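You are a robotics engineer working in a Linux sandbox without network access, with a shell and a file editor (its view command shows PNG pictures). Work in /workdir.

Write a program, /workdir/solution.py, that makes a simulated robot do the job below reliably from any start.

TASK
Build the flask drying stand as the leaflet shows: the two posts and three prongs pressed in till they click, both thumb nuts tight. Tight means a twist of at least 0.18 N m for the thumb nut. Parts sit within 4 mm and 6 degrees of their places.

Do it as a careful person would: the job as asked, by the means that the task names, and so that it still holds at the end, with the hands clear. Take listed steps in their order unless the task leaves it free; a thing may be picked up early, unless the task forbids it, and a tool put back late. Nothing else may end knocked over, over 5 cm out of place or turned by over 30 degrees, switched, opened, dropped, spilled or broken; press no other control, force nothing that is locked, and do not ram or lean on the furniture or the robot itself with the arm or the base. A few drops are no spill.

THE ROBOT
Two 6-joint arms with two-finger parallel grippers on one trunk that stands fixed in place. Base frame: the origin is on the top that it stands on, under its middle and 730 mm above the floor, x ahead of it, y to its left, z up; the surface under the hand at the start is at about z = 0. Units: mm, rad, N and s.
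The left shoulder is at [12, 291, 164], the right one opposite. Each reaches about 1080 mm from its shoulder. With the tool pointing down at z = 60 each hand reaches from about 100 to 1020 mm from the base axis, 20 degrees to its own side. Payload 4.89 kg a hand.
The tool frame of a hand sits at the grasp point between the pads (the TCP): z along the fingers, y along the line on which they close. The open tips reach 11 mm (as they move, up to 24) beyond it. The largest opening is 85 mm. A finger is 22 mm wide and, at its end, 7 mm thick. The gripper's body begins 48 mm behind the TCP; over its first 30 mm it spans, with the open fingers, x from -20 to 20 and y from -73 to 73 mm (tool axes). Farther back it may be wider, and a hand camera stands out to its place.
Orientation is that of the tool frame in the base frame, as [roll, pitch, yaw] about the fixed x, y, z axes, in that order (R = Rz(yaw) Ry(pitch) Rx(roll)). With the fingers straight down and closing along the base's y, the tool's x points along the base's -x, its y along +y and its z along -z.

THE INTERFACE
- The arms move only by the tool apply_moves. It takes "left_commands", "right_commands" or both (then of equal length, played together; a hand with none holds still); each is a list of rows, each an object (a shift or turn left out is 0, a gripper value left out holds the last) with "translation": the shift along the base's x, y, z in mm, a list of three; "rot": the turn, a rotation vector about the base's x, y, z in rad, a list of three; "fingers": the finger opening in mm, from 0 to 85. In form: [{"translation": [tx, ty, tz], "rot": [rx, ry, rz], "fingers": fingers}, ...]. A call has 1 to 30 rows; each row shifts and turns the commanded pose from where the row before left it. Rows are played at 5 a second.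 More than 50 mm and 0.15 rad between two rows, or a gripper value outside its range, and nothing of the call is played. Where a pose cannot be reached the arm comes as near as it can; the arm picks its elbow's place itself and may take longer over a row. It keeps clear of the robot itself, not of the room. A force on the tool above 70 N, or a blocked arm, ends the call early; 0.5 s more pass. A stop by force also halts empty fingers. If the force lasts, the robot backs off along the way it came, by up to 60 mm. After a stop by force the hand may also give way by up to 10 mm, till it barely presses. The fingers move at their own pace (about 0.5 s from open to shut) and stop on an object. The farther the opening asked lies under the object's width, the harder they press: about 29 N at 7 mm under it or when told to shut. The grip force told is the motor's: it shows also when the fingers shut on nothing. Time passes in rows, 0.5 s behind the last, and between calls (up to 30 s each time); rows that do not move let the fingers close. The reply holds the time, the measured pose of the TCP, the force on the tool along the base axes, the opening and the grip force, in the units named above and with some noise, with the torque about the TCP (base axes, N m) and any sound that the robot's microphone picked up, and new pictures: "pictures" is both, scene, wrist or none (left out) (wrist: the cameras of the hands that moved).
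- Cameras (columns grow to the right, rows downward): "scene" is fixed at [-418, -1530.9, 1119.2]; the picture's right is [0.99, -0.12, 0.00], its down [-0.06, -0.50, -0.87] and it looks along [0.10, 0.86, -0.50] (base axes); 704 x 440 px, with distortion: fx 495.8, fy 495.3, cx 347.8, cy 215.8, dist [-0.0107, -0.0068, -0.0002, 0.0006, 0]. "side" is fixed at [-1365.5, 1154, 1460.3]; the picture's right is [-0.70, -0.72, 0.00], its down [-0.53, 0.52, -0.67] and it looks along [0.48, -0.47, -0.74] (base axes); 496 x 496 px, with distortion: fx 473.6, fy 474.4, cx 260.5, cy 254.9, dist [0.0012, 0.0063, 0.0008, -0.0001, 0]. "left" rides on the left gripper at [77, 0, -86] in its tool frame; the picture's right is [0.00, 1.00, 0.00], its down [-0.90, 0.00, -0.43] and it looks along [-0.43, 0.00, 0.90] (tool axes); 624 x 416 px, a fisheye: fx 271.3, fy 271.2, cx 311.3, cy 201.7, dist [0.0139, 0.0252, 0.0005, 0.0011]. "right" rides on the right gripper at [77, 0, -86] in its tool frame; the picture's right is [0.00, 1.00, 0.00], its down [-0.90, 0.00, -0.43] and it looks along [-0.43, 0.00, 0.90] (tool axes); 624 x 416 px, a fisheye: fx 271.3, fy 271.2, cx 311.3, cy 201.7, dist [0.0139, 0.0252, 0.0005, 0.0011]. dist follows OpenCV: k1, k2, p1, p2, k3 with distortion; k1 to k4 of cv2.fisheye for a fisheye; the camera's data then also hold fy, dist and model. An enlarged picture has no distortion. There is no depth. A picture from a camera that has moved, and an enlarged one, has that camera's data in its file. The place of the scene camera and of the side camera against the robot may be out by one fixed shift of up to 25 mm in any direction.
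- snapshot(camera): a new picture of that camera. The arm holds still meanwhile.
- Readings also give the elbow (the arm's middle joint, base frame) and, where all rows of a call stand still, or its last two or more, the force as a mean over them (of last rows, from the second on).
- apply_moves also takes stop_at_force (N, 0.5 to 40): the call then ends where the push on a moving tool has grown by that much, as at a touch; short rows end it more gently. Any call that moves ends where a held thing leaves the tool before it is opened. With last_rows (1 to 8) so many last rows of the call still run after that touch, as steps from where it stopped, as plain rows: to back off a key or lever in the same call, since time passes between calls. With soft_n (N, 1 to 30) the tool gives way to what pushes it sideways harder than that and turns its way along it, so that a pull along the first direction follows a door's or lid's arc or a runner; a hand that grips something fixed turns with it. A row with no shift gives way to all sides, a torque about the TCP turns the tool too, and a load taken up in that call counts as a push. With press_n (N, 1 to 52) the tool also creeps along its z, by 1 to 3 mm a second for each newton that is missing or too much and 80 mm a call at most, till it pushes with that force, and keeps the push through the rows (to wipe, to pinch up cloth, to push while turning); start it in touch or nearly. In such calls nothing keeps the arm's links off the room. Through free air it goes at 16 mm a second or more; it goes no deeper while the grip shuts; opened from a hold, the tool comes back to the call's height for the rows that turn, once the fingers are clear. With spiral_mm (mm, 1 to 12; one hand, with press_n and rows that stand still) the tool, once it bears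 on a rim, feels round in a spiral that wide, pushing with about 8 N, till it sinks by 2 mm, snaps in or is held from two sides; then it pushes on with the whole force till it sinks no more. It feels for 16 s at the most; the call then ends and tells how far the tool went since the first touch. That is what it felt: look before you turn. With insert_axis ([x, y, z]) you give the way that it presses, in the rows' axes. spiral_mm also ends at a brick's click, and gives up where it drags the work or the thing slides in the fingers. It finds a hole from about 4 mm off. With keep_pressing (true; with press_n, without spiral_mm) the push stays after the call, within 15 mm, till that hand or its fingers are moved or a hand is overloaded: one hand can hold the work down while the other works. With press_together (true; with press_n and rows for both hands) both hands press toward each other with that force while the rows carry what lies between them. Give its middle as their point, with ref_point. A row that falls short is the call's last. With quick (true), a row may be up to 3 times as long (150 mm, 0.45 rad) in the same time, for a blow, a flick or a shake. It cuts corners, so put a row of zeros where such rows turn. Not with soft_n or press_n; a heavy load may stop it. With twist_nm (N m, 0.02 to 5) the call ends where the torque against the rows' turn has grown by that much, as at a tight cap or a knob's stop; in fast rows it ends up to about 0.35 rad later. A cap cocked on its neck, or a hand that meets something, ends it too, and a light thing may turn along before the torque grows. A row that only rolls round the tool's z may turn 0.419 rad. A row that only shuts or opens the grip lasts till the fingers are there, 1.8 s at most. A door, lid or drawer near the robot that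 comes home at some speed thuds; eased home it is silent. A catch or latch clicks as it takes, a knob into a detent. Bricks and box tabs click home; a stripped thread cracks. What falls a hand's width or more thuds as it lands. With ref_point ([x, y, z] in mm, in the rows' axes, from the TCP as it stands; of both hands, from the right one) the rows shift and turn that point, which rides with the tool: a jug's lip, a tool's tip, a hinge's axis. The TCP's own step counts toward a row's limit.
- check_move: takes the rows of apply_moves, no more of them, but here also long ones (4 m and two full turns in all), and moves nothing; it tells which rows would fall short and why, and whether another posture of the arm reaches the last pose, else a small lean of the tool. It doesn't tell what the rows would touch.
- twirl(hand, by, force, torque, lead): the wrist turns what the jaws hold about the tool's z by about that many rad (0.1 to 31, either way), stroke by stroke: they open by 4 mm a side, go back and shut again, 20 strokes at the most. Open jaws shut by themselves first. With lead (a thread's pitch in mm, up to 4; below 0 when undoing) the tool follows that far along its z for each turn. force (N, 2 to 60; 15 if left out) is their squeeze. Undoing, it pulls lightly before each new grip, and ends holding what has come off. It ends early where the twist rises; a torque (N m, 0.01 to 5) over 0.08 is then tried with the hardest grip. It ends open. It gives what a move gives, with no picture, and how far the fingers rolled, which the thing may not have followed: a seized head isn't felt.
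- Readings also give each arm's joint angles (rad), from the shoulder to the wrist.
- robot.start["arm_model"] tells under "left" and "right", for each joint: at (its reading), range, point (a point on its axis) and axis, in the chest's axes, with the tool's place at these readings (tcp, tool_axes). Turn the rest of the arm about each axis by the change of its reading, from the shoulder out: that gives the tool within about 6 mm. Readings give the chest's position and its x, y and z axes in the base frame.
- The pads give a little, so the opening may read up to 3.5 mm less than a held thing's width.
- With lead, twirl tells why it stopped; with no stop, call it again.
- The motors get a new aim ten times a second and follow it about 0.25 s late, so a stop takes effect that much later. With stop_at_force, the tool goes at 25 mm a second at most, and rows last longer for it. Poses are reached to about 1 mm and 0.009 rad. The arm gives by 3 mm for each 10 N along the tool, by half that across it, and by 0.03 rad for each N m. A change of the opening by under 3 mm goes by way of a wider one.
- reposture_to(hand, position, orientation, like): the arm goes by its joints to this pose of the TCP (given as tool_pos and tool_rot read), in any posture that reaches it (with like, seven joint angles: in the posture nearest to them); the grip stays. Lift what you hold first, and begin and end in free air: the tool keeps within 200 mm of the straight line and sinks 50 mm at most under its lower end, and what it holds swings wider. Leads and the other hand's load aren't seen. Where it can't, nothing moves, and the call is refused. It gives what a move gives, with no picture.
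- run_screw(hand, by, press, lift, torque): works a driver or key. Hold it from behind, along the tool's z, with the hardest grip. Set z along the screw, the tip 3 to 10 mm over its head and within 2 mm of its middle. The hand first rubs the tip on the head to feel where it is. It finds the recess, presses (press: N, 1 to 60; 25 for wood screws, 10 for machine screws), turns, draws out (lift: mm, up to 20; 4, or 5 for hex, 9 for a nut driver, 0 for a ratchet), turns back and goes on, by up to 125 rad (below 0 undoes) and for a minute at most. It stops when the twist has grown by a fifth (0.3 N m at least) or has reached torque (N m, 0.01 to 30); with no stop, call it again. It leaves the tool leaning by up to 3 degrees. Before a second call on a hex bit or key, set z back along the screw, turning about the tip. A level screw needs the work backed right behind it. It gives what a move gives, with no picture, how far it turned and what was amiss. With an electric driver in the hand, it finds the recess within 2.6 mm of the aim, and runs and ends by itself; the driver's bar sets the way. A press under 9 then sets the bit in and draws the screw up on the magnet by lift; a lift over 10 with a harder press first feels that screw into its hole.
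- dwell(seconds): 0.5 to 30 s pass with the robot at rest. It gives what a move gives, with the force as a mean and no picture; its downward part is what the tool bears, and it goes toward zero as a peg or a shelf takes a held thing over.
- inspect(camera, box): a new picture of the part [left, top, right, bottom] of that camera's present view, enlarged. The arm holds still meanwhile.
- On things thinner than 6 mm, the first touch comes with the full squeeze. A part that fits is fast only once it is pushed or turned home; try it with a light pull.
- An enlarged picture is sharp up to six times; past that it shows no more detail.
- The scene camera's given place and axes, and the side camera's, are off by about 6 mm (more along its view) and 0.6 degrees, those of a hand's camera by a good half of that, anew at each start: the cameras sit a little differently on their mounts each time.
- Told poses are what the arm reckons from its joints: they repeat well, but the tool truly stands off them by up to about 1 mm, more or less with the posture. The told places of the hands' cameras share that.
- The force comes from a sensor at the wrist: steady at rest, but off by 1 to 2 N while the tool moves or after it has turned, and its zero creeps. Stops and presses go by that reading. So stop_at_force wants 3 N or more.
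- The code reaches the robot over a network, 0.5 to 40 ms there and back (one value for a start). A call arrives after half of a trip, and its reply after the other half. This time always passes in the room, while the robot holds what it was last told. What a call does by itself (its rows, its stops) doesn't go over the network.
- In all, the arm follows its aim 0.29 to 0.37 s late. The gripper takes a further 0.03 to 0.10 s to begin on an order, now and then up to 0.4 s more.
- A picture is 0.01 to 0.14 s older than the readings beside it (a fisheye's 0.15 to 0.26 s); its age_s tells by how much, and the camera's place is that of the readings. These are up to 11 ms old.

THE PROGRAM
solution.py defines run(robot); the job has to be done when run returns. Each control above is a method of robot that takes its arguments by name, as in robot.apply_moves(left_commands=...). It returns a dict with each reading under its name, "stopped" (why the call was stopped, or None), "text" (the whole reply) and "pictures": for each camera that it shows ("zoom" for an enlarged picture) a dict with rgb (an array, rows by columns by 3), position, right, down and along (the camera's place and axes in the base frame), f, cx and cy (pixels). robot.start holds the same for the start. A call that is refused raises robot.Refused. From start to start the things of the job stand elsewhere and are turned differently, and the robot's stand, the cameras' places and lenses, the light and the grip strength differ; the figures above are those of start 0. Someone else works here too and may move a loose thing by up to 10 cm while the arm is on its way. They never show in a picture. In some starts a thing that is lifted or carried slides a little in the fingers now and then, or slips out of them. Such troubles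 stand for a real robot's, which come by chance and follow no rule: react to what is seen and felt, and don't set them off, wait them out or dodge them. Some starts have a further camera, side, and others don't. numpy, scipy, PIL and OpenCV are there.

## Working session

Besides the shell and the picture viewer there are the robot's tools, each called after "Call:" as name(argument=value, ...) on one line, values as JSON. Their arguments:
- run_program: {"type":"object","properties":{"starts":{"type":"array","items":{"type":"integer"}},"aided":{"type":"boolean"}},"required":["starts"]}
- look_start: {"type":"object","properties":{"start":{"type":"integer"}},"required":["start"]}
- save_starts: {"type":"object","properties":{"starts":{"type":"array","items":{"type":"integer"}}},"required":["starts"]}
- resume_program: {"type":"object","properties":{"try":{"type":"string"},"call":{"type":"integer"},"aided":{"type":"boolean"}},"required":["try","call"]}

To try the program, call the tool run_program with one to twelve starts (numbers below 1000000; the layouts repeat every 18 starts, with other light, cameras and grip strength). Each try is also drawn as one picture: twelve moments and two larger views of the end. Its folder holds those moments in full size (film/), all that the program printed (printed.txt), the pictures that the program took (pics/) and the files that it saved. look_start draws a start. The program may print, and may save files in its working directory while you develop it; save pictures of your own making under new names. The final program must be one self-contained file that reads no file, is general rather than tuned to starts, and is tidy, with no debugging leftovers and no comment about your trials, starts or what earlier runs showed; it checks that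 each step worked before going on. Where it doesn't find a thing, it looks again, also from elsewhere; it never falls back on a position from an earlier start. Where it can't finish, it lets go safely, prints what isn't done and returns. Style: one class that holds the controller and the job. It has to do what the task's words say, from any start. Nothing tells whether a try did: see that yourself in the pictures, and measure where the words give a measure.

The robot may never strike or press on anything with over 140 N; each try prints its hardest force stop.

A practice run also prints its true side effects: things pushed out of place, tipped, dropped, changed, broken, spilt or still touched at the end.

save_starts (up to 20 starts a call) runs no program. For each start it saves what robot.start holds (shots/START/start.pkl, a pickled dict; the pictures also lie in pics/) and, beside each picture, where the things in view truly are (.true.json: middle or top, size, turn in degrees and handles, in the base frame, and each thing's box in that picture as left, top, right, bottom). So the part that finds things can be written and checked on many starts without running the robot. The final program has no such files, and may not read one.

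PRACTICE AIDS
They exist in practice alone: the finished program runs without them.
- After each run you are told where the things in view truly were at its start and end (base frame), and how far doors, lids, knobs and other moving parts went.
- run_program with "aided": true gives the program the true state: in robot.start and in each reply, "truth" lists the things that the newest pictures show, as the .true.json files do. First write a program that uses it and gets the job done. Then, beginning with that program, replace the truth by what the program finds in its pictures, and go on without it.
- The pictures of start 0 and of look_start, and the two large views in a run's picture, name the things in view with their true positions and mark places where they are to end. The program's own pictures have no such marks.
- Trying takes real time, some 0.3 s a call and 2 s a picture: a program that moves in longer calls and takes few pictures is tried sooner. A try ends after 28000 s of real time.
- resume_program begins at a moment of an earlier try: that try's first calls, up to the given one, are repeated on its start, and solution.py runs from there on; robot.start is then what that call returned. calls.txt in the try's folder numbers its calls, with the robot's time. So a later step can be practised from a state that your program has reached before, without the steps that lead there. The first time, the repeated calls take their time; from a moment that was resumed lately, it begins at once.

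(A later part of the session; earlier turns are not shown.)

```bash
cd /workdir; cat src/c_motion* src/d_see*
```

```text
class StandBuilder:
    """The controller and the job."""

    def __init__(self, robot):
        self.robot = robot
        self.readings = robot.start
        self.catches = 0
        self.random = np.random.default_rng(0)
        self.things = {name: SimpleNamespace(name=name, kind=KINDS[name.split()[0]], pose=None, carrier=None,
                                             found=False, done=False, misfits=0) for name in NAMES}
        for name, pose in IN_HOLDER.items():
            self.things[name].pose, self.things[name].carrier, self.things[name].found = pose, 'holder', True
        self.mount_error = {hand: np.zeros(6) for hand in HANDS}
        self.calibrated = set()
        self.leaflet_doubt = 9.0
        self.table_colour = {}

    # ------------------------------------------------------------ state

    def call(self, control, **arguments):
        """Works a control; keeps the readings, and count of the catches that were heard to snap in or pop out."""
        reply = getattr(self.robot, control)(**arguments)
        if 'left_tool_pos' in reply:
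            self.readings = reply
        heard = str(reply.get('heard') or '')
        self.catches += heard.count('snap') - heard.count('pop')
        return reply

    def tool(self, hand):
        pose = shift(*self.readings[hand + '_tool_pos'])
        pose[:3, :3] = Rotation.from_euler('xyz', self.readings[hand + '_tool_rot']).as_matrix()
        return pose

    def joints(self, hand):
        return np.delete(self.readings[hand + '_joint angles'], 2)

    def gap(self, hand):
        return float(np.clip(self.readings[hand + '_finger_gap'], 0, 85))

    def pose_of(self, thing):
        """A thing's pose in the base frame; thing.pose counts from its carrier, a hand or another thing."""
        if thing.carrier is None:
            return thing.pose
        if thing.carrier in HANDS:
            return self.tool(thing.carrier) @ thing.pose
        return self.pose_of(self.things[thing.carrier]) @ thing.pose

    def put(self, thing, pose, carrier=None):
        """Notes that a thing is at this pose of the base frame and rides on that carrier."""
        thing.carrier, thing.pose, thing.found = carrier, np.eye(4), True
        thing.pose = inverse(self.pose_of(thing)) @ pose

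    def lose(self, thing):
        """Notes that a thing has to be looked for again, first on the table under its last place."""
        pose = self.pose_of(thing)
        self.put(thing, shift(z=-carry(pose, thing.kind.corners)[:, 2].min()) @ pose)
        thing.found = thing.done = False

    def held_by(self, hand):
        return next((thing for thing in self.things.values() if thing.carrier == hand), None)

    def standing(self):
        """The known things that are in no hand."""
        return [thing for thing in self.things.values() if self.known(thing) and thing.carrier not in HANDS]

    def robot_spheres(self, hand, joints=None):
        """Middles and radii of the spheres that cover an arm and its hand."""
        poses, arm = forward(hand, self.joints(hand) if joints is None else joints)
        spheres = hand_spheres(self.gap(hand))
        return np.vstack([arm[0], carry(poses[0], spheres[:, :3])]), np.r_[ARM_RADII, spheres[:, 3]]

    # ------------------------------------------------------------ room to move

    def load_of(self, hand):
        thing = self.held_by(hand)
        return None if thing is None else spheres_of(thing.kind, thing.pose)

    def rooms(self, hand, joints, gap, load=None, handled=None, floor=0.0, other=None):
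        """The room left beyond the safety margins (below 0: too close); a row for each hazard, a column for each posture.

        The first row is that of the shoulder's housing, which no posture but the swing can mend.
        load: spheres of a held thing in the tool frame. handled: name of the thing that is taken or let go.
        floor: least height of hand and load. other: the other arm's joints; without them only its pedestal counts.
        """
        joints = np.atleast_2d(joints)
        if not np.isfinite(joints).all():
            return np.full((1, len(joints)), -np.inf)
        poses, arm = forward(hand, joints)
        spheres = hand_spheres(gap) if load is None else np.vstack([hand_spheres(gap), load])
        middles = np.concatenate([arm, carry(poses, spheres[:, :3])], axis=1)
        radii = np.r_[ARM_RADII, spheres[:, 3]]
        margins = np.where(radii > 30, 14.0, np.where(radii > 10, 7.0, 1.0))
        margins[:UPPER_PARTS] = 3.0
        others, other_radii = self.robot_spheres(other_hand(hand), other)
        count = PEDESTAL if other is None else None
        gripper = len(ARM_RADII) + 4
        apart = np.where(np.arange(len(radii)) < len(ARM_RADII) + len(hand_spheres(gap)), 28.0, -8.0 if handled else 20.0)
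        wide = radii + apart
        rooms = [
            np.full(len(joints), np.inf),
            gaps_between(middles[:, WRIST_PARTS:], wide[WRIST_PARTS:], arm[:, :UPPER_PARTS], radii[:UPPER_PARTS]) + 1,
            gaps_between(middles[:, gripper:], wide[gripper:], arm[:, FOREARM_PARTS], radii[FOREARM_PARTS]) - 2,
            gaps_between(middles, wide, others[:count], other_radii[:count]),
            gaps_between(middles, radii + apart.clip(6, 14), MAST[:, :3], MAST[:, 3]),
            (middles[:, UPPER_PARTS:, 2] - (radii + margins)[UPPER_PARTS:]).min(axis=1) - floor,
        ]
        low = np.flatnonzero((middles[..., 2] - radii).min(axis=0) < 320)
        low = low[low >= PEDESTAL]
        for pose, blocks, name in self.obstacles():
            chosen = low if name != handled else low[(radii[low] > 14) & (load is None)]
            chosen = chosen[(length(middles[:, chosen] - pose[:3, 3]) - radii[chosen]).min(axis=0) < span(blocks) + 40]
            distance = distance_to_blocks(middles[:, chosen], pose, blocks) - (radii + margins)[chosen]
            rooms[0] = np.minimum(rooms[0], distance[:, chosen < HOUSING].min(axis=1, initial=np.inf))
            rooms.append(distance[:, chosen >= HOUSING].min(axis=1, initial=np.inf) - self.leaflet_doubt * (name == 'leaflet'))
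        return np.array(rooms)

    def slack(self, hand, poses, handled=None):
        """For each tool pose, the least room that the hand has with its present load and the other arm as it stands."""
        return self.rooms(hand, joints_for(hand, poses), self.gap(hand), self.load_of(hand), handled,
                          other=self.joints(other_hand(hand))).min(axis=0)

    def obstacles(self):
        """Pose, blocks and name of all that is in the way, with stand-ins for tall things not yet found."""
        found = [(self.pose_of(thing), thing.kind.blocks, thing.name) for thing in self.standing()]
        return found + [(np.eye(4), zone, 'unknown') for name, zone in UNSEEN_ZONES.items()
                        if self.things[name].pose is None]

    def route(self, hand, end, other, tries):
        """Legs of joint angles to a posture, above the low things and past the other arm's posture; or None.

        It gives the other arm and the mast a wide berth if it can, and nothing less room than its two ends do.
        """
        start, gap, load = self.joints(hand), self.gap(hand), self.load_of(hand)

        def room(postures):
            return self.rooms(hand, postures, gap, load, floor=TRAVEL_FLOOR, other=other)

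        def leg(first, last):
            return np.linspace(first, last, 2 + int(abs(last - first).max() / 0.035))

        if abs(end - start).max() < 0.03:
            return []
        direct = room(leg(start, end))
        at_ends = direct[:, [0, -1]].min(axis=1, keepdims=True) - 1
        if (direct[:, -1] < np.minimum(-3, direct[:, 0])).any() or direct[0].min() < min(0, at_ends[0, 0]):
            return None
        for berth, attempt in product((30, 0), range(tries // 2)):
            least = np.minimum(at_ends, berth * np.isin(np.arange(len(direct)), (3, 4))[:, None])
            spread = np.array([0.3, 0.3, 0.4, 0.0, 0.1, 0.8]) * min(1.5, 0.2 + 5 * attempt / tries)
            stops = [start]
            for share in () if attempt == 0 else (self.random.uniform(0.3, 0.7),) if attempt % 2 else (0.1, 0.9):
                change = self.random.normal(size=6) * spread - self.random.uniform(0, 0.4) * np.array([0, 0.4, 0.6, 0, 0, 0])
                change[3] = change[1] + change[2]
                stops.append(np.clip(start + share * (end - start) + change, JOINT_LOW + 0.1, JOINT_HIGH - 0.1))
            stops.append(end)
            legs = [leg(first, last) for first, last in zip(stops, stops[1:])]
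            if all((room(postures) >= least).all() for postures in (stops, np.vstack(legs)[::5], *legs)):
                return legs
        return None

    def ways_to(self, hand, postures):
        """Routes for both arms: the idle one clear of all these postures, then the hand to the last; or None."""
        idle = other_hand(hand)
        poses, arm = forward(hand, postures)
        spheres = hand_spheres(85)
        middles, radii = np.concatenate([arm, carry(poses, spheres[:, :3])], axis=1), np.r_[ARM_RADII, spheres[:, 3]]
        parkings, failures = PARKINGS + [self.joints(idle)], 0
        gaps = [gaps_between(middles, radii, *(part[PEDESTAL:] for part in self.robot_spheres(idle, parked))).min()
                for parked in parkings]
        liking = np.minimum(gaps, 100) - np.arange(len(parkings))
        liking[-1] += 45 * (parkings[-1][0] < -1)
        for index in np.argsort(-liking):
            if failures < 3 and gaps[index] > 28:
                aside = self.route(idle, parkings[index], self.joints(hand), 30)
                legs = None if aside is None else self.route(hand, postures[-1], parkings[index], 200)
                if legs is not None:
                    return SimpleNamespace(routes={idle: aside, hand: legs}, gap=gaps[index])
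                failures += aside is not None
        return None

    # ------------------------------------------------------------ moving

    def play(self, hand, poses, rest=0, speed=1.0, **options):
        """Moves the tool through closely spaced poses in few rows; tells why it stopped short, or None."""
        rows, last = [], self.tool(hand)
        for pose, following in zip(poses, list(poses[1:]) + [None]):
            if following is None or (length(following[:3, 3] - last[:3, 3]) > 45 * speed
                                     or length(rotation_between(last, following)) > 0.14):
                rows.append(row(pose[:3, 3] - last[:3, 3], rotation_between(last, pose)))
                last = pose
        rows += [row()] * rest
        for first in range(0, len(rows), 30):
            stopped = self.call('apply_moves', **{hand + '_commands': rows[first:first + 30]}, **options)['stopped']
            if stopped:
                return stopped
        if length((last - self.tool(hand))[:3, 3]) > 9:
            self.call('dwell', seconds=1.0)
        return 'it fell short' if length((last - self.tool(hand))[:3, 3]) > 9 else None

    def move(self, hand, pose, **options):
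        return self.play(hand, straight(self.tool(hand), pose)[1:], **options)

    def set_gap(self, hand, gap):
        self.call('apply_moves', **{hand + '_commands': [{'fingers': float(gap)}] * 2})

    def lowest(self, pose, gap, load=None):
        spheres = hand_spheres(gap) if load is None else np.vstack([hand_spheres(gap), load])
        return (carry(pose, spheres[:, :3])[:, 2] - spheres[:, 3]).min()

    def drawn_back(self, pose, gap, load=None):
        """The pose drawn back along the tool till hand and load are above the low things."""
        rise = max(0.0, TRAVEL_FLOOR + 12 - self.lowest(pose, gap, load))
        return pose @ shift(z=-rise / max(0.4, -pose[2, 2]))

    def must(self, stopped):
        if stopped:
            raise RuntimeError(f'a move ended early: {stopped}')

    def rise(self, hand):
        """Takes the hand up out of the low things, the way that leaves most room."""
        here, gap, load = self.tool(hand), self.gap(hand), self.load_of(hand)
        missing = TRAVEL_FLOOR + 12 - self.lowest(here, gap, load)
        if missing > 6:
            ends = [self.drawn_back(here, gap, load), shift(z=missing) @ here]
            rooms = [self.slack(hand, straight(here, end)).clip(max=0).mean() for end in ends]
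            self.must(self.move(hand, ends[int(rooms[1] > rooms[0])]))

    def follow(self, ways):
        for hand, legs in ways.routes.items():
            for postures in legs:
                self.must(self.play(hand, forward(hand, postures)[0][1:], rest=2 * (postures is legs[-1])))

    def reach(self, hand, postures):
        """Goes to the last of these postures with the other arm clear of them all; tells whether there was a way."""
        self.rise(hand)
        ways = self.ways_to(hand, postures) if np.isfinite(postures).all() else None
        if ways is not None:
            self.follow(ways)
        return ways is not None

    # ------------------------------------------------------------ seeing

    def view_from(self, hand, picture):
        told = shift(*picture['position'])
        told[:3, :3] = np.c_[picture['right'], picture['down'], picture['along']]
        fisheye = picture.get('model') == 'fisheye'
        if fisheye:
            colour = table_colour(picture['rgb'])
            self.table_colour[hand] = self.table_colour.get(hand, 140 * WOOD) if colour is None else colour
        image = (cv2.GaussianBlur(picture['rgb'].astype(np.float32), (0, 0), 0.6) + 8) * (WOOD / self.table_colour[hand])
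        own, other = (np.column_stack(self.robot_spheres(name)) for name in (hand, other_hand(hand)))
        return SimpleNamespace(
            hand=hand, told=told, tool=self.tool(hand), error=self.mount_error[hand], size=image.shape[:2],
            focal=np.array([picture['f'], picture.get('fy', picture['f'])]), centre=np.array([picture['cx'], picture['cy']]),
            lens=picture['dist'] if fisheye else None, image=image, colours=colour_maps(image) if fisheye else None, blind=(),
            spheres=np.vstack([own[:WRIST_PARTS], other, MAST]) + [0, 0, 0, 4], fingers=finger_blocks(self.gap(hand)))

    def snapshot(self, hand):
        return self.view_from(hand, self.call('snapshot', camera=hand)['pictures'][hand])

    def enlarge(self, view, spots):
        """An enlarged picture of these points, or the view itself where that would gain little."""
        pixels = project(view, spots)
        low, high = pixels.min(axis=0), pixels.max(axis=0)
        size = max((high - low).max() + 16, 70)
        if size > 280:
            return view
        corner = np.clip((low + high - size) / 2, 0, np.array(view.size[::-1]) - size)
        box = [int(value) for value in (*corner, *(corner.astype(int) + int(size)))]
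        return self.view_from(view.hand, self.call('inspect', camera=view.hand, box=box)['pictures']['zoom'])

    def riders(self, thing):
        return [other for other in self.things.values() if other.carrier == thing.name]

    def occluders(self, *left_out):
        return [(self.pose_of(thing), thing.kind.blocks) for thing in self.things.values()
                if self.known(thing) and thing.found and not any(thing is other for other in left_out)]

    def known(self, thing):
        return thing.pose is not None and (thing.carrier not in self.things or self.known(self.things[thing.carrier]))

    def look_of(self, thing, pose):
        return thing.kind.looks.get(attitude(pose), thing.kind.looks[UPRIGHT])

    def probes_of(self, thing, pose, view):
        """A thing's probes with those of what rides on it, less those that the riders hide."""
        riders, own, groups = self.riders(thing), self.look_of(thing, pose), {}
        for part in [thing] + riders:
            for index, (colour, spots) in enumerate(own.probes + own.around if part is thing else part.kind.looks[UPRIGHT].probes):
                spots = spots if part is thing else carry(part.pose, spots)
                if riders and self.known(thing):
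                    towards = carry(thing.pose, spots) - camera_pose(view)[:3, 3]
                    hits = [distance_to_hit(camera_pose(view)[:3, 3], unit(towards), self.pose_of(rider), rider.kind.blocks)
                            for rider in riders if rider is not part]
                    spots = spots[np.min(hits + [length(towards)], axis=0) >= length(towards)]
                groups.setdefault((part.name.split()[0], index, colour), []).extend(spots)
        return [(key[2], carry(pose, spots)) for key, spots in groups.items() if len(spots) > 1]

    def edges_of(self, thing, pose):
        """A thing's outlines; the holder, wood on wood, is told by those of its pegs."""
        if thing.carrier in HANDS:
            return thing.kind.held
        return self.look_of(thing, pose).edges or [(carry(rider.pose, corners), cue) for rider in self.riders(thing)
                                                   for corners, cue in rider.kind.looks[UPRIGHT].edges]

    def hiders(self, thing):
        """What can hide a thing's outlines."""
        return self.occluders(thing, *(self.riders(thing) if thing.name == 'holder' else []))

    def candidates(self, thing, views, reach=None, rests=None):
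        """Poses at which the views show a thing's colours, with their scores, best first.

        reach: how far from its last place to look. rests: the poses to lay on the table, if not the one that it had.
        """
        shape, area, found = thing.kind, TABLE, []
        if reach is not None:
            x, y, _ = carry(thing.pose, shape.middle)
            area, rests = (x - reach, x + reach, y - reach, y + reach), rests or [shift(-x, -y) @ thing.pose]
        depths = [depth_map(view, self.occluders(thing, *self.riders(thing))) for view in views]
        for pose in rests or [np.eye(4)]:
            turns = shape.turns if abs(pose[2, 2]) > 0.999 else 1
            yaws = np.arange(0, 2 * np.pi / turns, np.radians(4.5)) if turns <= 4 else [0.0]
            if thing.name == 'leaflet':
                yaws = np.arange(-2.1, -1.0, 0.035)
            close = reach is not None and reach < 30
            if close and turns <= 4:
                yaws = np.arange(-3, 4) * 0.03
            cell = 2.0 if close else 4.0 if length(shape.corners - shape.middle).max() > 140 else 3.0
            found += [(score, place @ pose)
                      for score, place in match(views, depths, self.probes_of(thing, pose, views[0]), area, yaws, cell)]
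        return sorted(found, key=lambda one: -one[0])
```

```bash
cd /workdir; cat src/e_find*
```

```text
    # ------------------------------------------------------------ finding

    def fit(self, thing, views, guess, spread=RESTING, **options):
        options.setdefault('frame', heading(thing.kind, guess))
        return fit_pose(views, self.edges_of(thing, guess), guess, spread, self.hiders(thing), **options)

    def outline(self, thing, pose):
        return carry(pose, np.vstack([corners for corners, _ in self.edges_of(thing, pose)]))

    def share_in_sight(self, thing, view):
        return in_sight(view, self.outline(thing, self.pose_of(thing)), self.hiders(thing)).mean()

    def taken(self, thing, pose):
        """Whether another thing already stands where this one would."""
        core = carry(pose, [thing.kind.middle, *getattr(thing.kind, 'spots', [])[:1]])
        return any(distance_to_blocks(core, self.pose_of(other), other.kind.blocks).min() < 2.5 for other in self.standing()
                   if other.found and other is not thing and other.carrier != thing.name
                   and (thing.name, other.name) != ('grid', 'base'))

    def spot(self, thing, view, reach=None):
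        """Looks for a thing on the table, within reach of its last place or anywhere; notes it if it shows."""
        best, least = None, 0.62
        for score, guess in self.candidates(thing, [view], reach)[:3]:
            if score < 0.7 or self.taken(thing, guess):
                continue
            if not self.edges_of(thing, guess):
                best = guess
                break
            fit = self.fit(thing, [self.enlarge(view, self.outline(thing, guess))], guess,
                           RESTING if view.hand in self.calibrated else ROUGH, radii=(8, 5, 3, 2, 1.2, 0.8))
            if view.hand not in self.calibrated:
                fit.pose = shift(*fit.pose[:2, 3]) @ turn(z=np.arctan2(fit.pose[1, 0], fit.pose[0, 0]))
            if fit.seen > 0.4 and fit.quality > least:
                best, least = fit.pose, fit.quality
            if least > 0.85:
                break
        if best is not None:
            self.put(thing, best)
        return best is not None

    def refit(self, thing, view, reach=np.inf):
        """Measures a thing that is within reach of where it is thought to be; tells whether it shows there."""
        pose = self.pose_of(thing)
        fit = self.fit(thing, [self.enlarge(view, self.outline(thing, pose))], pose)
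        moved = length((fit.pose - pose)[:3, 3])
        shows = fit.seen > 0.25 and fit.quality > (0.45 if moved < 2 else 0.58) and moved < reach
        if shows:
            self.put(thing, fit.pose, thing.carrier)
        return shows

    def track(self, thing, view):
        """Measures a known thing afresh, also if it or its carrier has been moved; tells whether it shows."""
        if thing.carrier is None:
            return self.refit(thing, view) or self.spot(thing, view, 25) or self.spot(thing, view, 130)
        return self.refit(thing, view, 3) or (self.track(self.things[thing.carrier], view) and self.refit(thing, view))

    def watch(self, view, but):
        """Notes where loose things near the hand have been moved to."""
        for thing in self.standing():
            if (thing.carrier is None and thing.found and thing is not but and self.edges_of(thing, thing.pose)
                    and length(thing.pose[:2, 3] - view.tool[:2, 3]) < 380 and self.share_in_sight(thing, view) > 0.7
                    and self.candidates(thing, [view], 12)[0][0] < 0.65):
                self.spot(thing, view, 130)

    def views_over(self, hand, place, heights, offsets=(-45,)):
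        """Postures all round from which the hand's camera looks down on a place; more aslant with more offset."""
        poses = np.array([shift(*place[:2], height) @ turn(z=index * np.pi / 4) @ DOWN @ shift(x=offset)
                          for index, height, offset in zip(range(8), cycle(heights), cycle(offsets))])
        postures = [joints for joints in joints_for(hand, poses) if self.rooms(hand, joints, 85).min() > 0]
        return sorted(postures, key=lambda joints: abs(joints[5] - np.copysign(3, self.joints(hand)[5])))

    def tour(self, hand, postures, count):
        """Takes pictures from this many of the postures, evenly spread."""
        for index in np.unique(np.linspace(0, len(postures) - 1, min(count, len(postures))).round()).astype(int):
            if self.reach(hand, [postures[index]]):
                if self.gap(hand) < 80 and not self.held_by(hand):
                    self.set_gap(hand, 85)
                yield self.snapshot(hand)

    def lookouts(self, things):
        """Hands and postures to look for things from: over their last places first, then over the whole table."""
        hands = sorted(HANDS, key=lambda hand: hand != self.hand_at_work())
        for thing in things:
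            if thing.pose is not None:
                place = carry(thing.pose, thing.kind.middle)
                views = [(hand, joints) for hand in hands for joints in self.views_over(hand, place, [330], [40])[::3]]
                yield from views[:3]
        for places, hand in product((LOOKOUTS[:2], LOOKOUTS[2:]), hands):
            for x, y, yaw in places:
                side = MIRROR[hand][1]
                yield hand, joints_for(hand, shift(x, side * y, 430) @ turn(z=side * np.radians(yaw)) @ DOWN)[0]

    def sits(self, thing, view):
        """Whether a part shows just where it is thought to be; of the shiny pegs, less of the outline ever shows."""
        pose = self.pose_of(thing)
        fit = self.fit(thing, [self.enlarge(view, self.outline(thing, pose))], pose, [2, 2, 1, 0.02, 0.02, 0.02])
        return fit.quality > (0.38 if thing.name in IN_HOLDER else 0.7) and length((fit.pose - pose)[:2, 3]) < 4

    def in_place(self, thing, view):
        """Looks whether a lost part has come to rest on its own seat or back in the holder; notes it if so."""
        last = thing.pose
        for carrier, places in (('base', SEATS), ('holder', IN_HOLDER)):
            if thing.name in places and self.things[carrier].found:
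                thing.pose, thing.carrier = places[thing.name], carrier
                pose = self.pose_of(thing)
                thing.found = (length((pose - last)[:2, 3]) < 60 and (carrier == 'base' or not self.taken(thing, pose))
                               and self.sits(thing, view))
                if thing.found:
                    return True
        thing.pose, thing.carrier = last, None
        return False

    def loose_fit(self, thing, views, guess):
        """Fits a part that may rest at any height and aslant."""
        return self.fit(thing, views, guess, [8, 8, 8, *self.look_of(thing, guess).sway, 0.12], radii=(8, 5, 3, 2, 1.2, 0.8, 0.8))

    def unexplained(self, thing, view):
        """The view as it serves to find a fallen part: blind to known things, but for flat ones that it may lie on."""
        base, pale = self.things['base'], thing.kind in (KINDS['post'], KINDS['shelf'])
        flat = [base] + [self.things[name] for name in ('grid', 'holder', 'shelf')[:3 - pale]]
        blind = self.occluders(thing, *flat) + [(base.pose, base.kind.blocks[1:])]
        return SimpleNamespace(**dict(vars(view), blind=blind, colours=against_plate(view, base.pose) if pale else view.colours))

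    def resting_pose(self, thing, views, zooms):
        """How a fallen part rests near its noted place, by views from several sides; None if it is not there."""
        shape, fits, views = thing.kind, [], [self.unexplained(thing, view) for view in views]
        for way, look in shape.looks.items():
            rests, guesses = [rest(shape, way, lean, height) for lean in look.leans for height in (0, 12, 24, 38, 52)], []
            for score, guess in self.candidates(thing, views, 45, rests):
                if score > 0.55 and len(guesses) < 4 and not self.taken(thing, guess) and all(
                        apart(shape, guess, other) > 8 for other in guesses):
                    guesses.append(guess)
            count = 1 if way != LYING else 12 if shape is KINDS['nut'] else 2
            for guess, yaw in product(guesses, np.arange(count) * 2 * np.pi / count):
                middle = heading(shape, guess)
                fits.append(self.loose_fit(thing, zooms, middle @ turn(z=yaw) @ inverse(middle) @ guess))
        fits = [fit for fit in fits if fit.seen > 0.25 and fit.strain < 15]
        fits = [self.loose_fit(thing, zooms, fit.pose) for fit in sorted(fits, key=lambda fit: -fit.quality)[:3]] + fits
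        fits = [fit for fit in fits if fit.quality > 0.5 and fit.strain < 15
                and not self.taken(thing, fit.pose) and carry(fit.pose, shape.corners)[:, 2].min() > -6]
        if not fits:
            return None
        best = max(fits, key=lambda fit: fit.evidence).pose
        for level in (0, PLATE_TOP):
            if apart(shape, laid_flat(shape, best, level), best) < 4.5:
                return self.fit(thing, zooms, laid_flat(shape, best, level)).pose
        return best

    def clear_views(self, hand, thing, place):
        """Postures from which nothing known hides a place; slanting ones too if steep ones are few."""
        clear = []
        for height, offset in ((260, 50), (235, 140)):
            for joints in self.views_over(hand, place, [height], [offset])[:7] if len(clear) < 3 else ():
                eye = carry(forward(hand, joints)[0][0], CAMERA)[0]
                if all(distance_to_hit(eye, unit(place - eye)[None], *occluder)[0] > length(place - eye) - 5
                       for occluder in self.occluders(thing)):
                    clear.append(joints)
        return clear

    def examine(self, thing, guess):
        """Looks at a place from several sides to learn how a fallen part rests there; tells whether it is there."""
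        last, middle, views, zooms = thing.pose, carry(guess, thing.kind.middle), [], []
        box = rim(*middle[:2], 15, length(thing.kind.corners - thing.kind.middle).max() + 25)
        box = np.vstack([box, carry(guess, thing.kind.corners) + 20 * UP])
        for hand in sorted(HANDS, key=lambda hand: hand != self.hand_at_work()):
            for view in self.tour(hand, self.clear_views(hand, thing, middle), 4) if len(views) < 3 else ():
                views.append(view)
                zooms.append(self.enlarge(view, box))
        if len(views) < 2:
            return False
        self.measure_leaflet(views)
        thing.pose = guess
        pose, thing.pose = self.resting_pose(thing, views, zooms), last
        if pose is not None:
            self.put(thing, pose)
        return pose is not None

    def glimpse(self, thing, view, reach, ruled_out):
        """The likeliest pose at which one view shows a fallen part, away from places that are ruled out; or None."""
        shape, plain, best, least = thing.kind, self.unexplained(thing, view), None, 1.15
        for way, look in shape.looks.items():
            rests = [rest(shape, way, lean, height) for lean in look.leans for height in (0, PLATE_TOP)]
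            guesses = [(score, guess) for score, guess in self.candidates(thing, [plain], reach, rests)
                       if score > 0.58 and all(length(carry(guess, shape.middle) - place) > 25 for place in ruled_out)]
            for score, guess in [one for one in guesses if not self.taken(thing, one[1])][:6]:
                fit = self.loose_fit(thing, [view], guess)
                merit = score + fit.quality * (fit.seen > 0.3) - 0.2 * (way == UPRIGHT and shape is KINDS['post'])
                if merit > least:
                    best, least = guess, merit
        return best

    def upset_pegs(self, view):
        """The pegs near the hand that no longer stand straight in the holder, noted as lost."""
        pegs = [peg for peg in self.riders(self.things['holder']) if self.things['holder'].found
                and length((self.pose_of(peg) - view.tool)[:2, 3]) < 170 and self.share_in_sight(peg, view) > 0.7]
        pegs = [peg for peg in pegs if not self.refit(peg, view, 4)]
        for peg in pegs:
            self.lose(peg)
        return pegs

    def search(self, *things):
        """Looks over the table from one place after another till these things are found; tells whether they are."""
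        wanted, ruled_out = [thing for thing in things if not thing.found], []
        for index, (hand, joints) in enumerate(self.lookouts(list(wanted))):
            if all(thing.found for thing in wanted):
                break
            for view in self.tour(hand, [joints], 1):
                if any(thing.name in IN_HOLDER for thing in wanted):
                    wanted += self.upset_pegs(view)
                for thing in (thing for thing in wanted if not thing.found):
                    if thing.pose is None or thing.name not in SEATS:
                        self.spot(thing, view)
                    elif not self.in_place(thing, view):
                        guess = self.glimpse(thing, view, 330 if index < 3 else None, ruled_out)
                        if guess is not None and not self.examine(thing, guess):
                            ruled_out.append(carry(guess, thing.kind.middle))
                        if guess is not None:
                            break
        return all(thing.found for thing in things)

    def find(self, thing):
        """Makes sure that there is a place to go to for a thing."""
        if thing.carrier == 'holder' and not self.search(self.things['holder']):
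            self.lose(thing)
        if not self.search(thing):
            raise RuntimeError(f'the {thing.name} is nowhere to be seen')

    def measure_leaflet(self, views):
        """Measures the leaflet by its edges, so that the hands may come close to it."""
        leaflet = self.things['leaflet']
        if leaflet.found:
            fit = fit_pose(views, LEAFLET_EDGES, leaflet.pose, [10, 10, 0.3, 0.003, 0.003, 0.04], self.occluders(leaflet),
                           leaflet.pose, radii=(12, 8, 5, 3, 2, 1.5))
            if fit.seen > 0.2 and fit.quality > 0.65:
                leaflet.pose, self.leaflet_doubt = fit.pose, 1.0

    def calibrate(self, hand):
        """Finds how a hand's camera sits on its mount, from views of the base all round."""
        base, views, zooms, places = self.things['base'], [], [], []
        self.find(base)
        for view in self.tour(hand, self.views_over(hand, base.pose[:3, 3], [235, 370], [-45, 45, -75]), 6):
            score, pose = self.candidates(base, [view], 130)[0]
            if score > 0.75:
                base.pose = pose
                views.append(view)
                zooms.append(self.enlarge(view, self.outline(base, pose)))
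                places.extend(pose[:2, 3])
        if len(views) >= 3:
            system = np.vstack([np.c_[np.eye(2), -view.tool[:2, :2]] for view in views])
            base.pose[:2, 3], offset = np.linalg.lstsq(system, places, rcond=None)[0].reshape(2, 2)
            for view in zooms:
                view.error = view.error + np.r_[offset, 0, 0, 0, 0]
            fit = self.fit(base, zooms, base.pose, [8, 8, 0.2, 0.002, 0.002, 0.05], mount=True,
                           radii=(8, 8, 5, 3, 2, 1.2, 0.8, 0.8))
            if fit.quality > 0.8 and fit.strain < 4:
                self.put(base, fit.pose)
                self.mount_error[hand] = fit.mount
                self.calibrated.add(hand)
                for view in views:
                    view.error = fit.mount
                return self.measure_leaflet(views)
        self.lose(base)
        raise RuntimeError(f'the views of the base from the {hand} hand do not agree')
```

```bash
cd /workdir; cat src/f_plan*
```

```text
    # ------------------------------------------------------------ planning

    def hand_at_work(self):
        return max(HANDS, key=lambda hand: self.joints(hand)[0])

    def stance(self, hand, thing, contact, grip, hover, aside=np.eye(4)):
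        """The way down to a tool pose at which the thing is taken or let go, and its cost; None if there is no room."""
        gap, load = thing.kind.width + OPENING, spheres_of(thing.kind, inverse(grip))
        above = shift(*hover * approach(contact)) @ contact
        top = self.drawn_back(aside @ above, thing.kind.width, load)
        low, high = joints_for(hand, straight(contact, above, 20)), joints_for(hand, straight(aside @ above, top, 30))
        room = self.rooms(hand, low, gap, handled=thing.name).min()
        if room >= 0:
            room = min(room, self.rooms(hand, high, gap, load, handled=thing.name).min())
        if room < 0:
            return None
        postures = np.vstack([low, high])
        cramped = np.maximum(0, 0.3 - np.minimum(postures - JOINT_LOW, JOINT_HIGH - postures).min(axis=0)).sum()
        return SimpleNamespace(hand=hand, contact=contact, hover=hover, above=above, top=top, postures=postures, grip=grip,
                               cost=4 * np.arccos(np.clip(-contact[2, 2], -1, 1)) + 2 * cramped)

    def way_out(self, thing):
        """The level shift that takes a thing out from under the pedestals' overhang before it is lifted."""
        pose, travel = self.pose_of(thing), np.zeros(3)
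        for x, y, radius in PEDESTALS:
            missing = radius - distance_to_blocks(np.array([[x, y, 8.0]]), pose, thing.kind.blocks)[0]
            travel[:2] += 1.4 * max(0.0, missing) * unit(pose[:2, 3] - [x, y])
        return shift(*travel * (thing.carrier is None))

    def taking(self, hand, thing, grip):
        """The stance for a grip; the hand's bulk is kept on the side of the stand, where the table is known."""
        pose = self.pose_of(thing)
        contact = pose @ grip
        hover = carry(pose, thing.kind.corners)[:, 2].max() + 12 - self.lowest(contact, thing.kind.width)
        stance = self.stance(hand, thing, contact, grip, max(30, hover), self.way_out(thing))
        if stance:
            outward = (pose - self.things['base'].pose)[:2, 3]
            bulk = carry(contact, hand_spheres(thing.kind.width)[:, :3])[:, :2] - pose[:2, 3]
            stance.cost += ramp(length(outward), 250, 400) * max(0, (bulk @ unit(outward)).max() - 30) / 60
        return stance

    def settings(self, hand, thing, grip, seat, roll):
        """The stances to set a thing, so gripped, on its seat, the best first; roll: the wrist's angle before."""
        stances = []
        if thing.kind is KINDS['nut'] and seat[2, 3] > PLATE_TOP and grip[2, 2] > -0.995:
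            return []
        for spin in np.arange(thing.kind.turns) * 2 * np.pi / thing.kind.turns:
            contact = seat @ turn(z=spin) @ grip
            level = contact[2, 2] < -0.35 and abs(contact[2, 1]) < 0.25
            stance = level and self.stance(hand, thing, contact, grip, thing.kind.lead_in + 10)
            if stance:
                camera = carry(inverse(self.things['base'].pose) @ stance.above, CAMERA)[0]
                stance.cost += 0.1 * abs(stance.postures[0, 5] - roll) + length(camera[:2]) / 200
                stance.spin = turn(z=spin)
                stances.append(stance)
        return sorted(stances, key=lambda stance: stance.cost)

    def grips(self, thing, seat):
        """Tool poses in the thing's frame whose finger tips stay off the ground, here and at the seat; with their costs."""
        pose, shape = self.pose_of(thing), thing.kind
        lean = abs(np.arccos(np.clip(pose[2, 2], -1, 1)) - np.arccos(attitude(pose)))
        tips = np.vstack([points([-11, 11], [-gap / 2 - 7, gap / 2 + 7], [finger_reach(gap)])
                          for gap in (shape.width, shape.width + OPENING)])
        for spot, spin, tilt in product(range(len(shape.spots)), np.arange(shape.turns) * 2 * np.pi / shape.turns, TILTS):
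            grip = shift(*shape.spots[spot]) @ turn(z=spin) @ turn(y=tilt) @ DOWN
            ups = np.array([pose[2, :3], UP if attitude(seat) == UPRIGHT else -unit(grip[:3, 2] * [1, 1, 0])])
            slants = np.arccos(np.clip(-ups @ grip[:3, 2], -1, 1))
            if slants.max() < 1.1 and abs(ups[0] @ grip[:3, 1]) < 0.1 + lean:
                for up in ups:
                    way = up - (up @ grip[:3, 1]) * grip[:3, 1]
                    missing = (shape.corners @ up).min() + 2.5 - (carry(grip, tips) @ up).min()
                    grip = shift(*way * max(0, missing) / (way @ up)) @ grip
                yield 0.4 * ((spot + 1) // 2) + slants ** 2 @ [0.7, 0.9], 4 * slants.sum(), grip

    def plan(self, thing, seat):
        """The cheapest stance to take a thing such that it can then be set on its seat, or None."""
        best = None
        for offset, slant, grip in sorted(self.grips(thing, seat), key=lambda one: one[0] + one[1]):
            if best and best.cost < offset + slant:
                break
            for hand in HANDS:
                taking = self.taking(hand, thing, grip)
                if taking is None or (best and best.cost < offset + taking.cost):
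                    continue
                for setting in self.settings(hand, thing, grip, seat, taking.postures[0, 5])[:1]:
                    taking.cost += offset + setting.cost + 0.2 * (hand != self.hand_at_work())
                    if best is None or taking.cost < best.cost:
                        taking.ways = self.ways_to(hand, taking.postures)
                        if taking.ways:
                            taking.cost += 2 * (1 - ramp(taking.ways.gap, 28, 90))
                            best = min(best or taking, taking, key=lambda stance: stance.cost)
        return best

    def free_places(self, thing, way):
        """A few poses in this attitude on the table near the stand, clear of other things."""
        resting, spheres = rest(thing.kind, way), spheres_of(thing.kind, np.eye(4))
        places = np.array([shift(x, y) @ turn(z=yaw) @ resting for x, y, yaw in
                           points(range(170, 451, 35), range(-315, 316, 35), np.arange(8) * np.pi / 4)])
        spots = carry(places, spheres[:, :3])
        rooms = [distance_to_blocks(spots, pose, blocks) for pose, blocks, name in self.obstacles() if name != thing.name]
        rooms += [length(spots[..., :2] - (x, y)) - 1.7 * radius for x, y, radius in PEDESTALS]
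        rooms += [560 - spots[..., 0], 420 - abs(spots[..., 1])]
        room = (np.min(rooms, axis=0) - spheres[:, 3]).min(axis=1)
        liking = np.minimum(room, 70) - 0.02 * length(places[:, :2, 3] - [330, 0]) + self.random.uniform(0, 12, len(room))
        return [places[index] for index in np.argsort(-liking)[:6] if room[index] > 12]

    def crowding(self, thing, places):
        """How far other things stand into the room that fingers and hand need to take a thing at each of these places."""
        floor, total = carry(thing.pose, thing.kind.corners)[:, 2].min(), 0.0
        for radius in (thing.kind.width / 2 + 30, 105):
            middles = places * [1, 1, 0] + (floor + radius) * UP
            gaps = [distance_to_blocks(middles, pose, blocks) for pose, blocks, name in self.obstacles() if name != thing.name]
            gaps += [length(places[..., :2] - (x, y)) - size for x, y, size in PEDESTALS]
            total = total + (np.maximum(0, radius - np.array(gaps)) ** 2).sum(axis=0)
        return np.sqrt(total)

    def pushes(self, thing):
        """Level pushes on a thing's sides that would give it more room, the best first."""
        shape, found = thing.kind, []
        frame, corners, spots = heading(shape, thing.pose), carry(thing.pose, shape.corners), carry(thing.pose, shape.spots)
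        middle, spheres = frame[:3, 3], spheres_of(shape, thing.pose)
        inertia = 0.4 * (length((corners - middle)[:, :2]) ** 2).max()

        def room(travel):
            return min((distance_to_blocks(spheres[:, :3] + travel, pose, blocks) - spheres[:, 3]).min()
                       for pose, blocks, name in self.obstacles() if name != thing.name)

        crowded, least = self.crowding(thing, spots).min(), min(room(0), 0) - 2
        for side in np.arange(8) * np.pi / 4:
            outward, across = (frame @ turn(z=side))[:3, :2].T
            face = corners[corners @ outward > (corners @ outward).max() - 3]
            height = max(corners[:, 2].min() + 2.5, face[:, 2].min() - 1)
            for offset, slant in product(np.linspace((face @ across).min() - 4, (face @ across).max() + 4, 5), (-0.45, 0, 0.45)):
                point = outward * (face @ outward).max() + across * offset + height * UP
                way, lever = -turn(z=slant)[:3, :3] @ outward, np.cross(UP, point - middle)
                drift = np.linalg.solve(np.eye(3) + np.outer(lever, lever) / inertia, way)
                flow = drift + np.cross(UP, spots - middle) * (lever @ drift) / inertia
                for stroke in (20, 40, 65, 100):
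                    if room(stroke * drift) < least:
                        break
                    gain = crowded - self.crowding(thing, spots + stroke * flow).min() - 0.1 * stroke
                    found.append(SimpleNamespace(point=point, outward=outward, way=way, stroke=stroke, drift=stroke * drift,
                                                 gain=gain + self.random.uniform(0, 5) - 6 * abs(slant)))
        return sorted(found, key=lambda push: -push.gain)

    def push_starts(self, hand, push):
        """Tool poses with the shut finger tips just before the point of a push, the steepest first."""
        poses = []
        for tilt, spin, distance in product((0, 0.3, -0.3, 0.6, -0.6), np.arange(4) * np.pi / 2, (11, 14, 18, 24)):
            pose = turn(z=np.arctan2(push.outward[1], push.outward[0]) + spin) @ turn(y=tilt) @ DOWN @ shift(z=-finger_reach(0))
            poses.append(shift(*push.point + distance * push.outward - self.lowest(pose, 0) * UP) @ pose)
        poses = np.array(poses)
        joints = joints_for(hand, poses)
        free = np.isfinite(joints).all(axis=1)
        if free.any():
            free[free] = self.rooms(hand, joints[free], 0).min(axis=0) >= 0
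        return [group[clear][0] for group, clear in zip(poses.reshape(-1, 4, 4, 4), free.reshape(-1, 4)) if clear.any()]

    def plan_push(self, thing):
        """The best push that a hand has room for, with that hand, its start and its way there; or None."""
        starts = {}
        for push, hand in product(self.pushes(thing), sorted(HANDS, key=lambda hand: hand != self.hand_at_work())):
            key = (hand, *push.point, *push.outward)
            if key not in starts:
                starts[key] = self.push_starts(hand, push)
            for start in starts[key]:
                end = shift(*push.stroke * push.way) @ start
                along = joints_for(hand, np.vstack([straight(self.drawn_back(end, 0), end, 25), straight(end, start)]))
                if self.rooms(hand, along, 0, np.empty((0, 4)), thing.name).min() >= 0:
                    down = joints_for(hand, straight(start, self.drawn_back(start, 0), 20))
                    push.ways = self.rooms(hand, down, 0).min() >= 0 and self.ways_to(hand, np.vstack([along, down]))
                    if push.ways:
                        push.hand, push.start = hand, start
                        return push
        return None
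```

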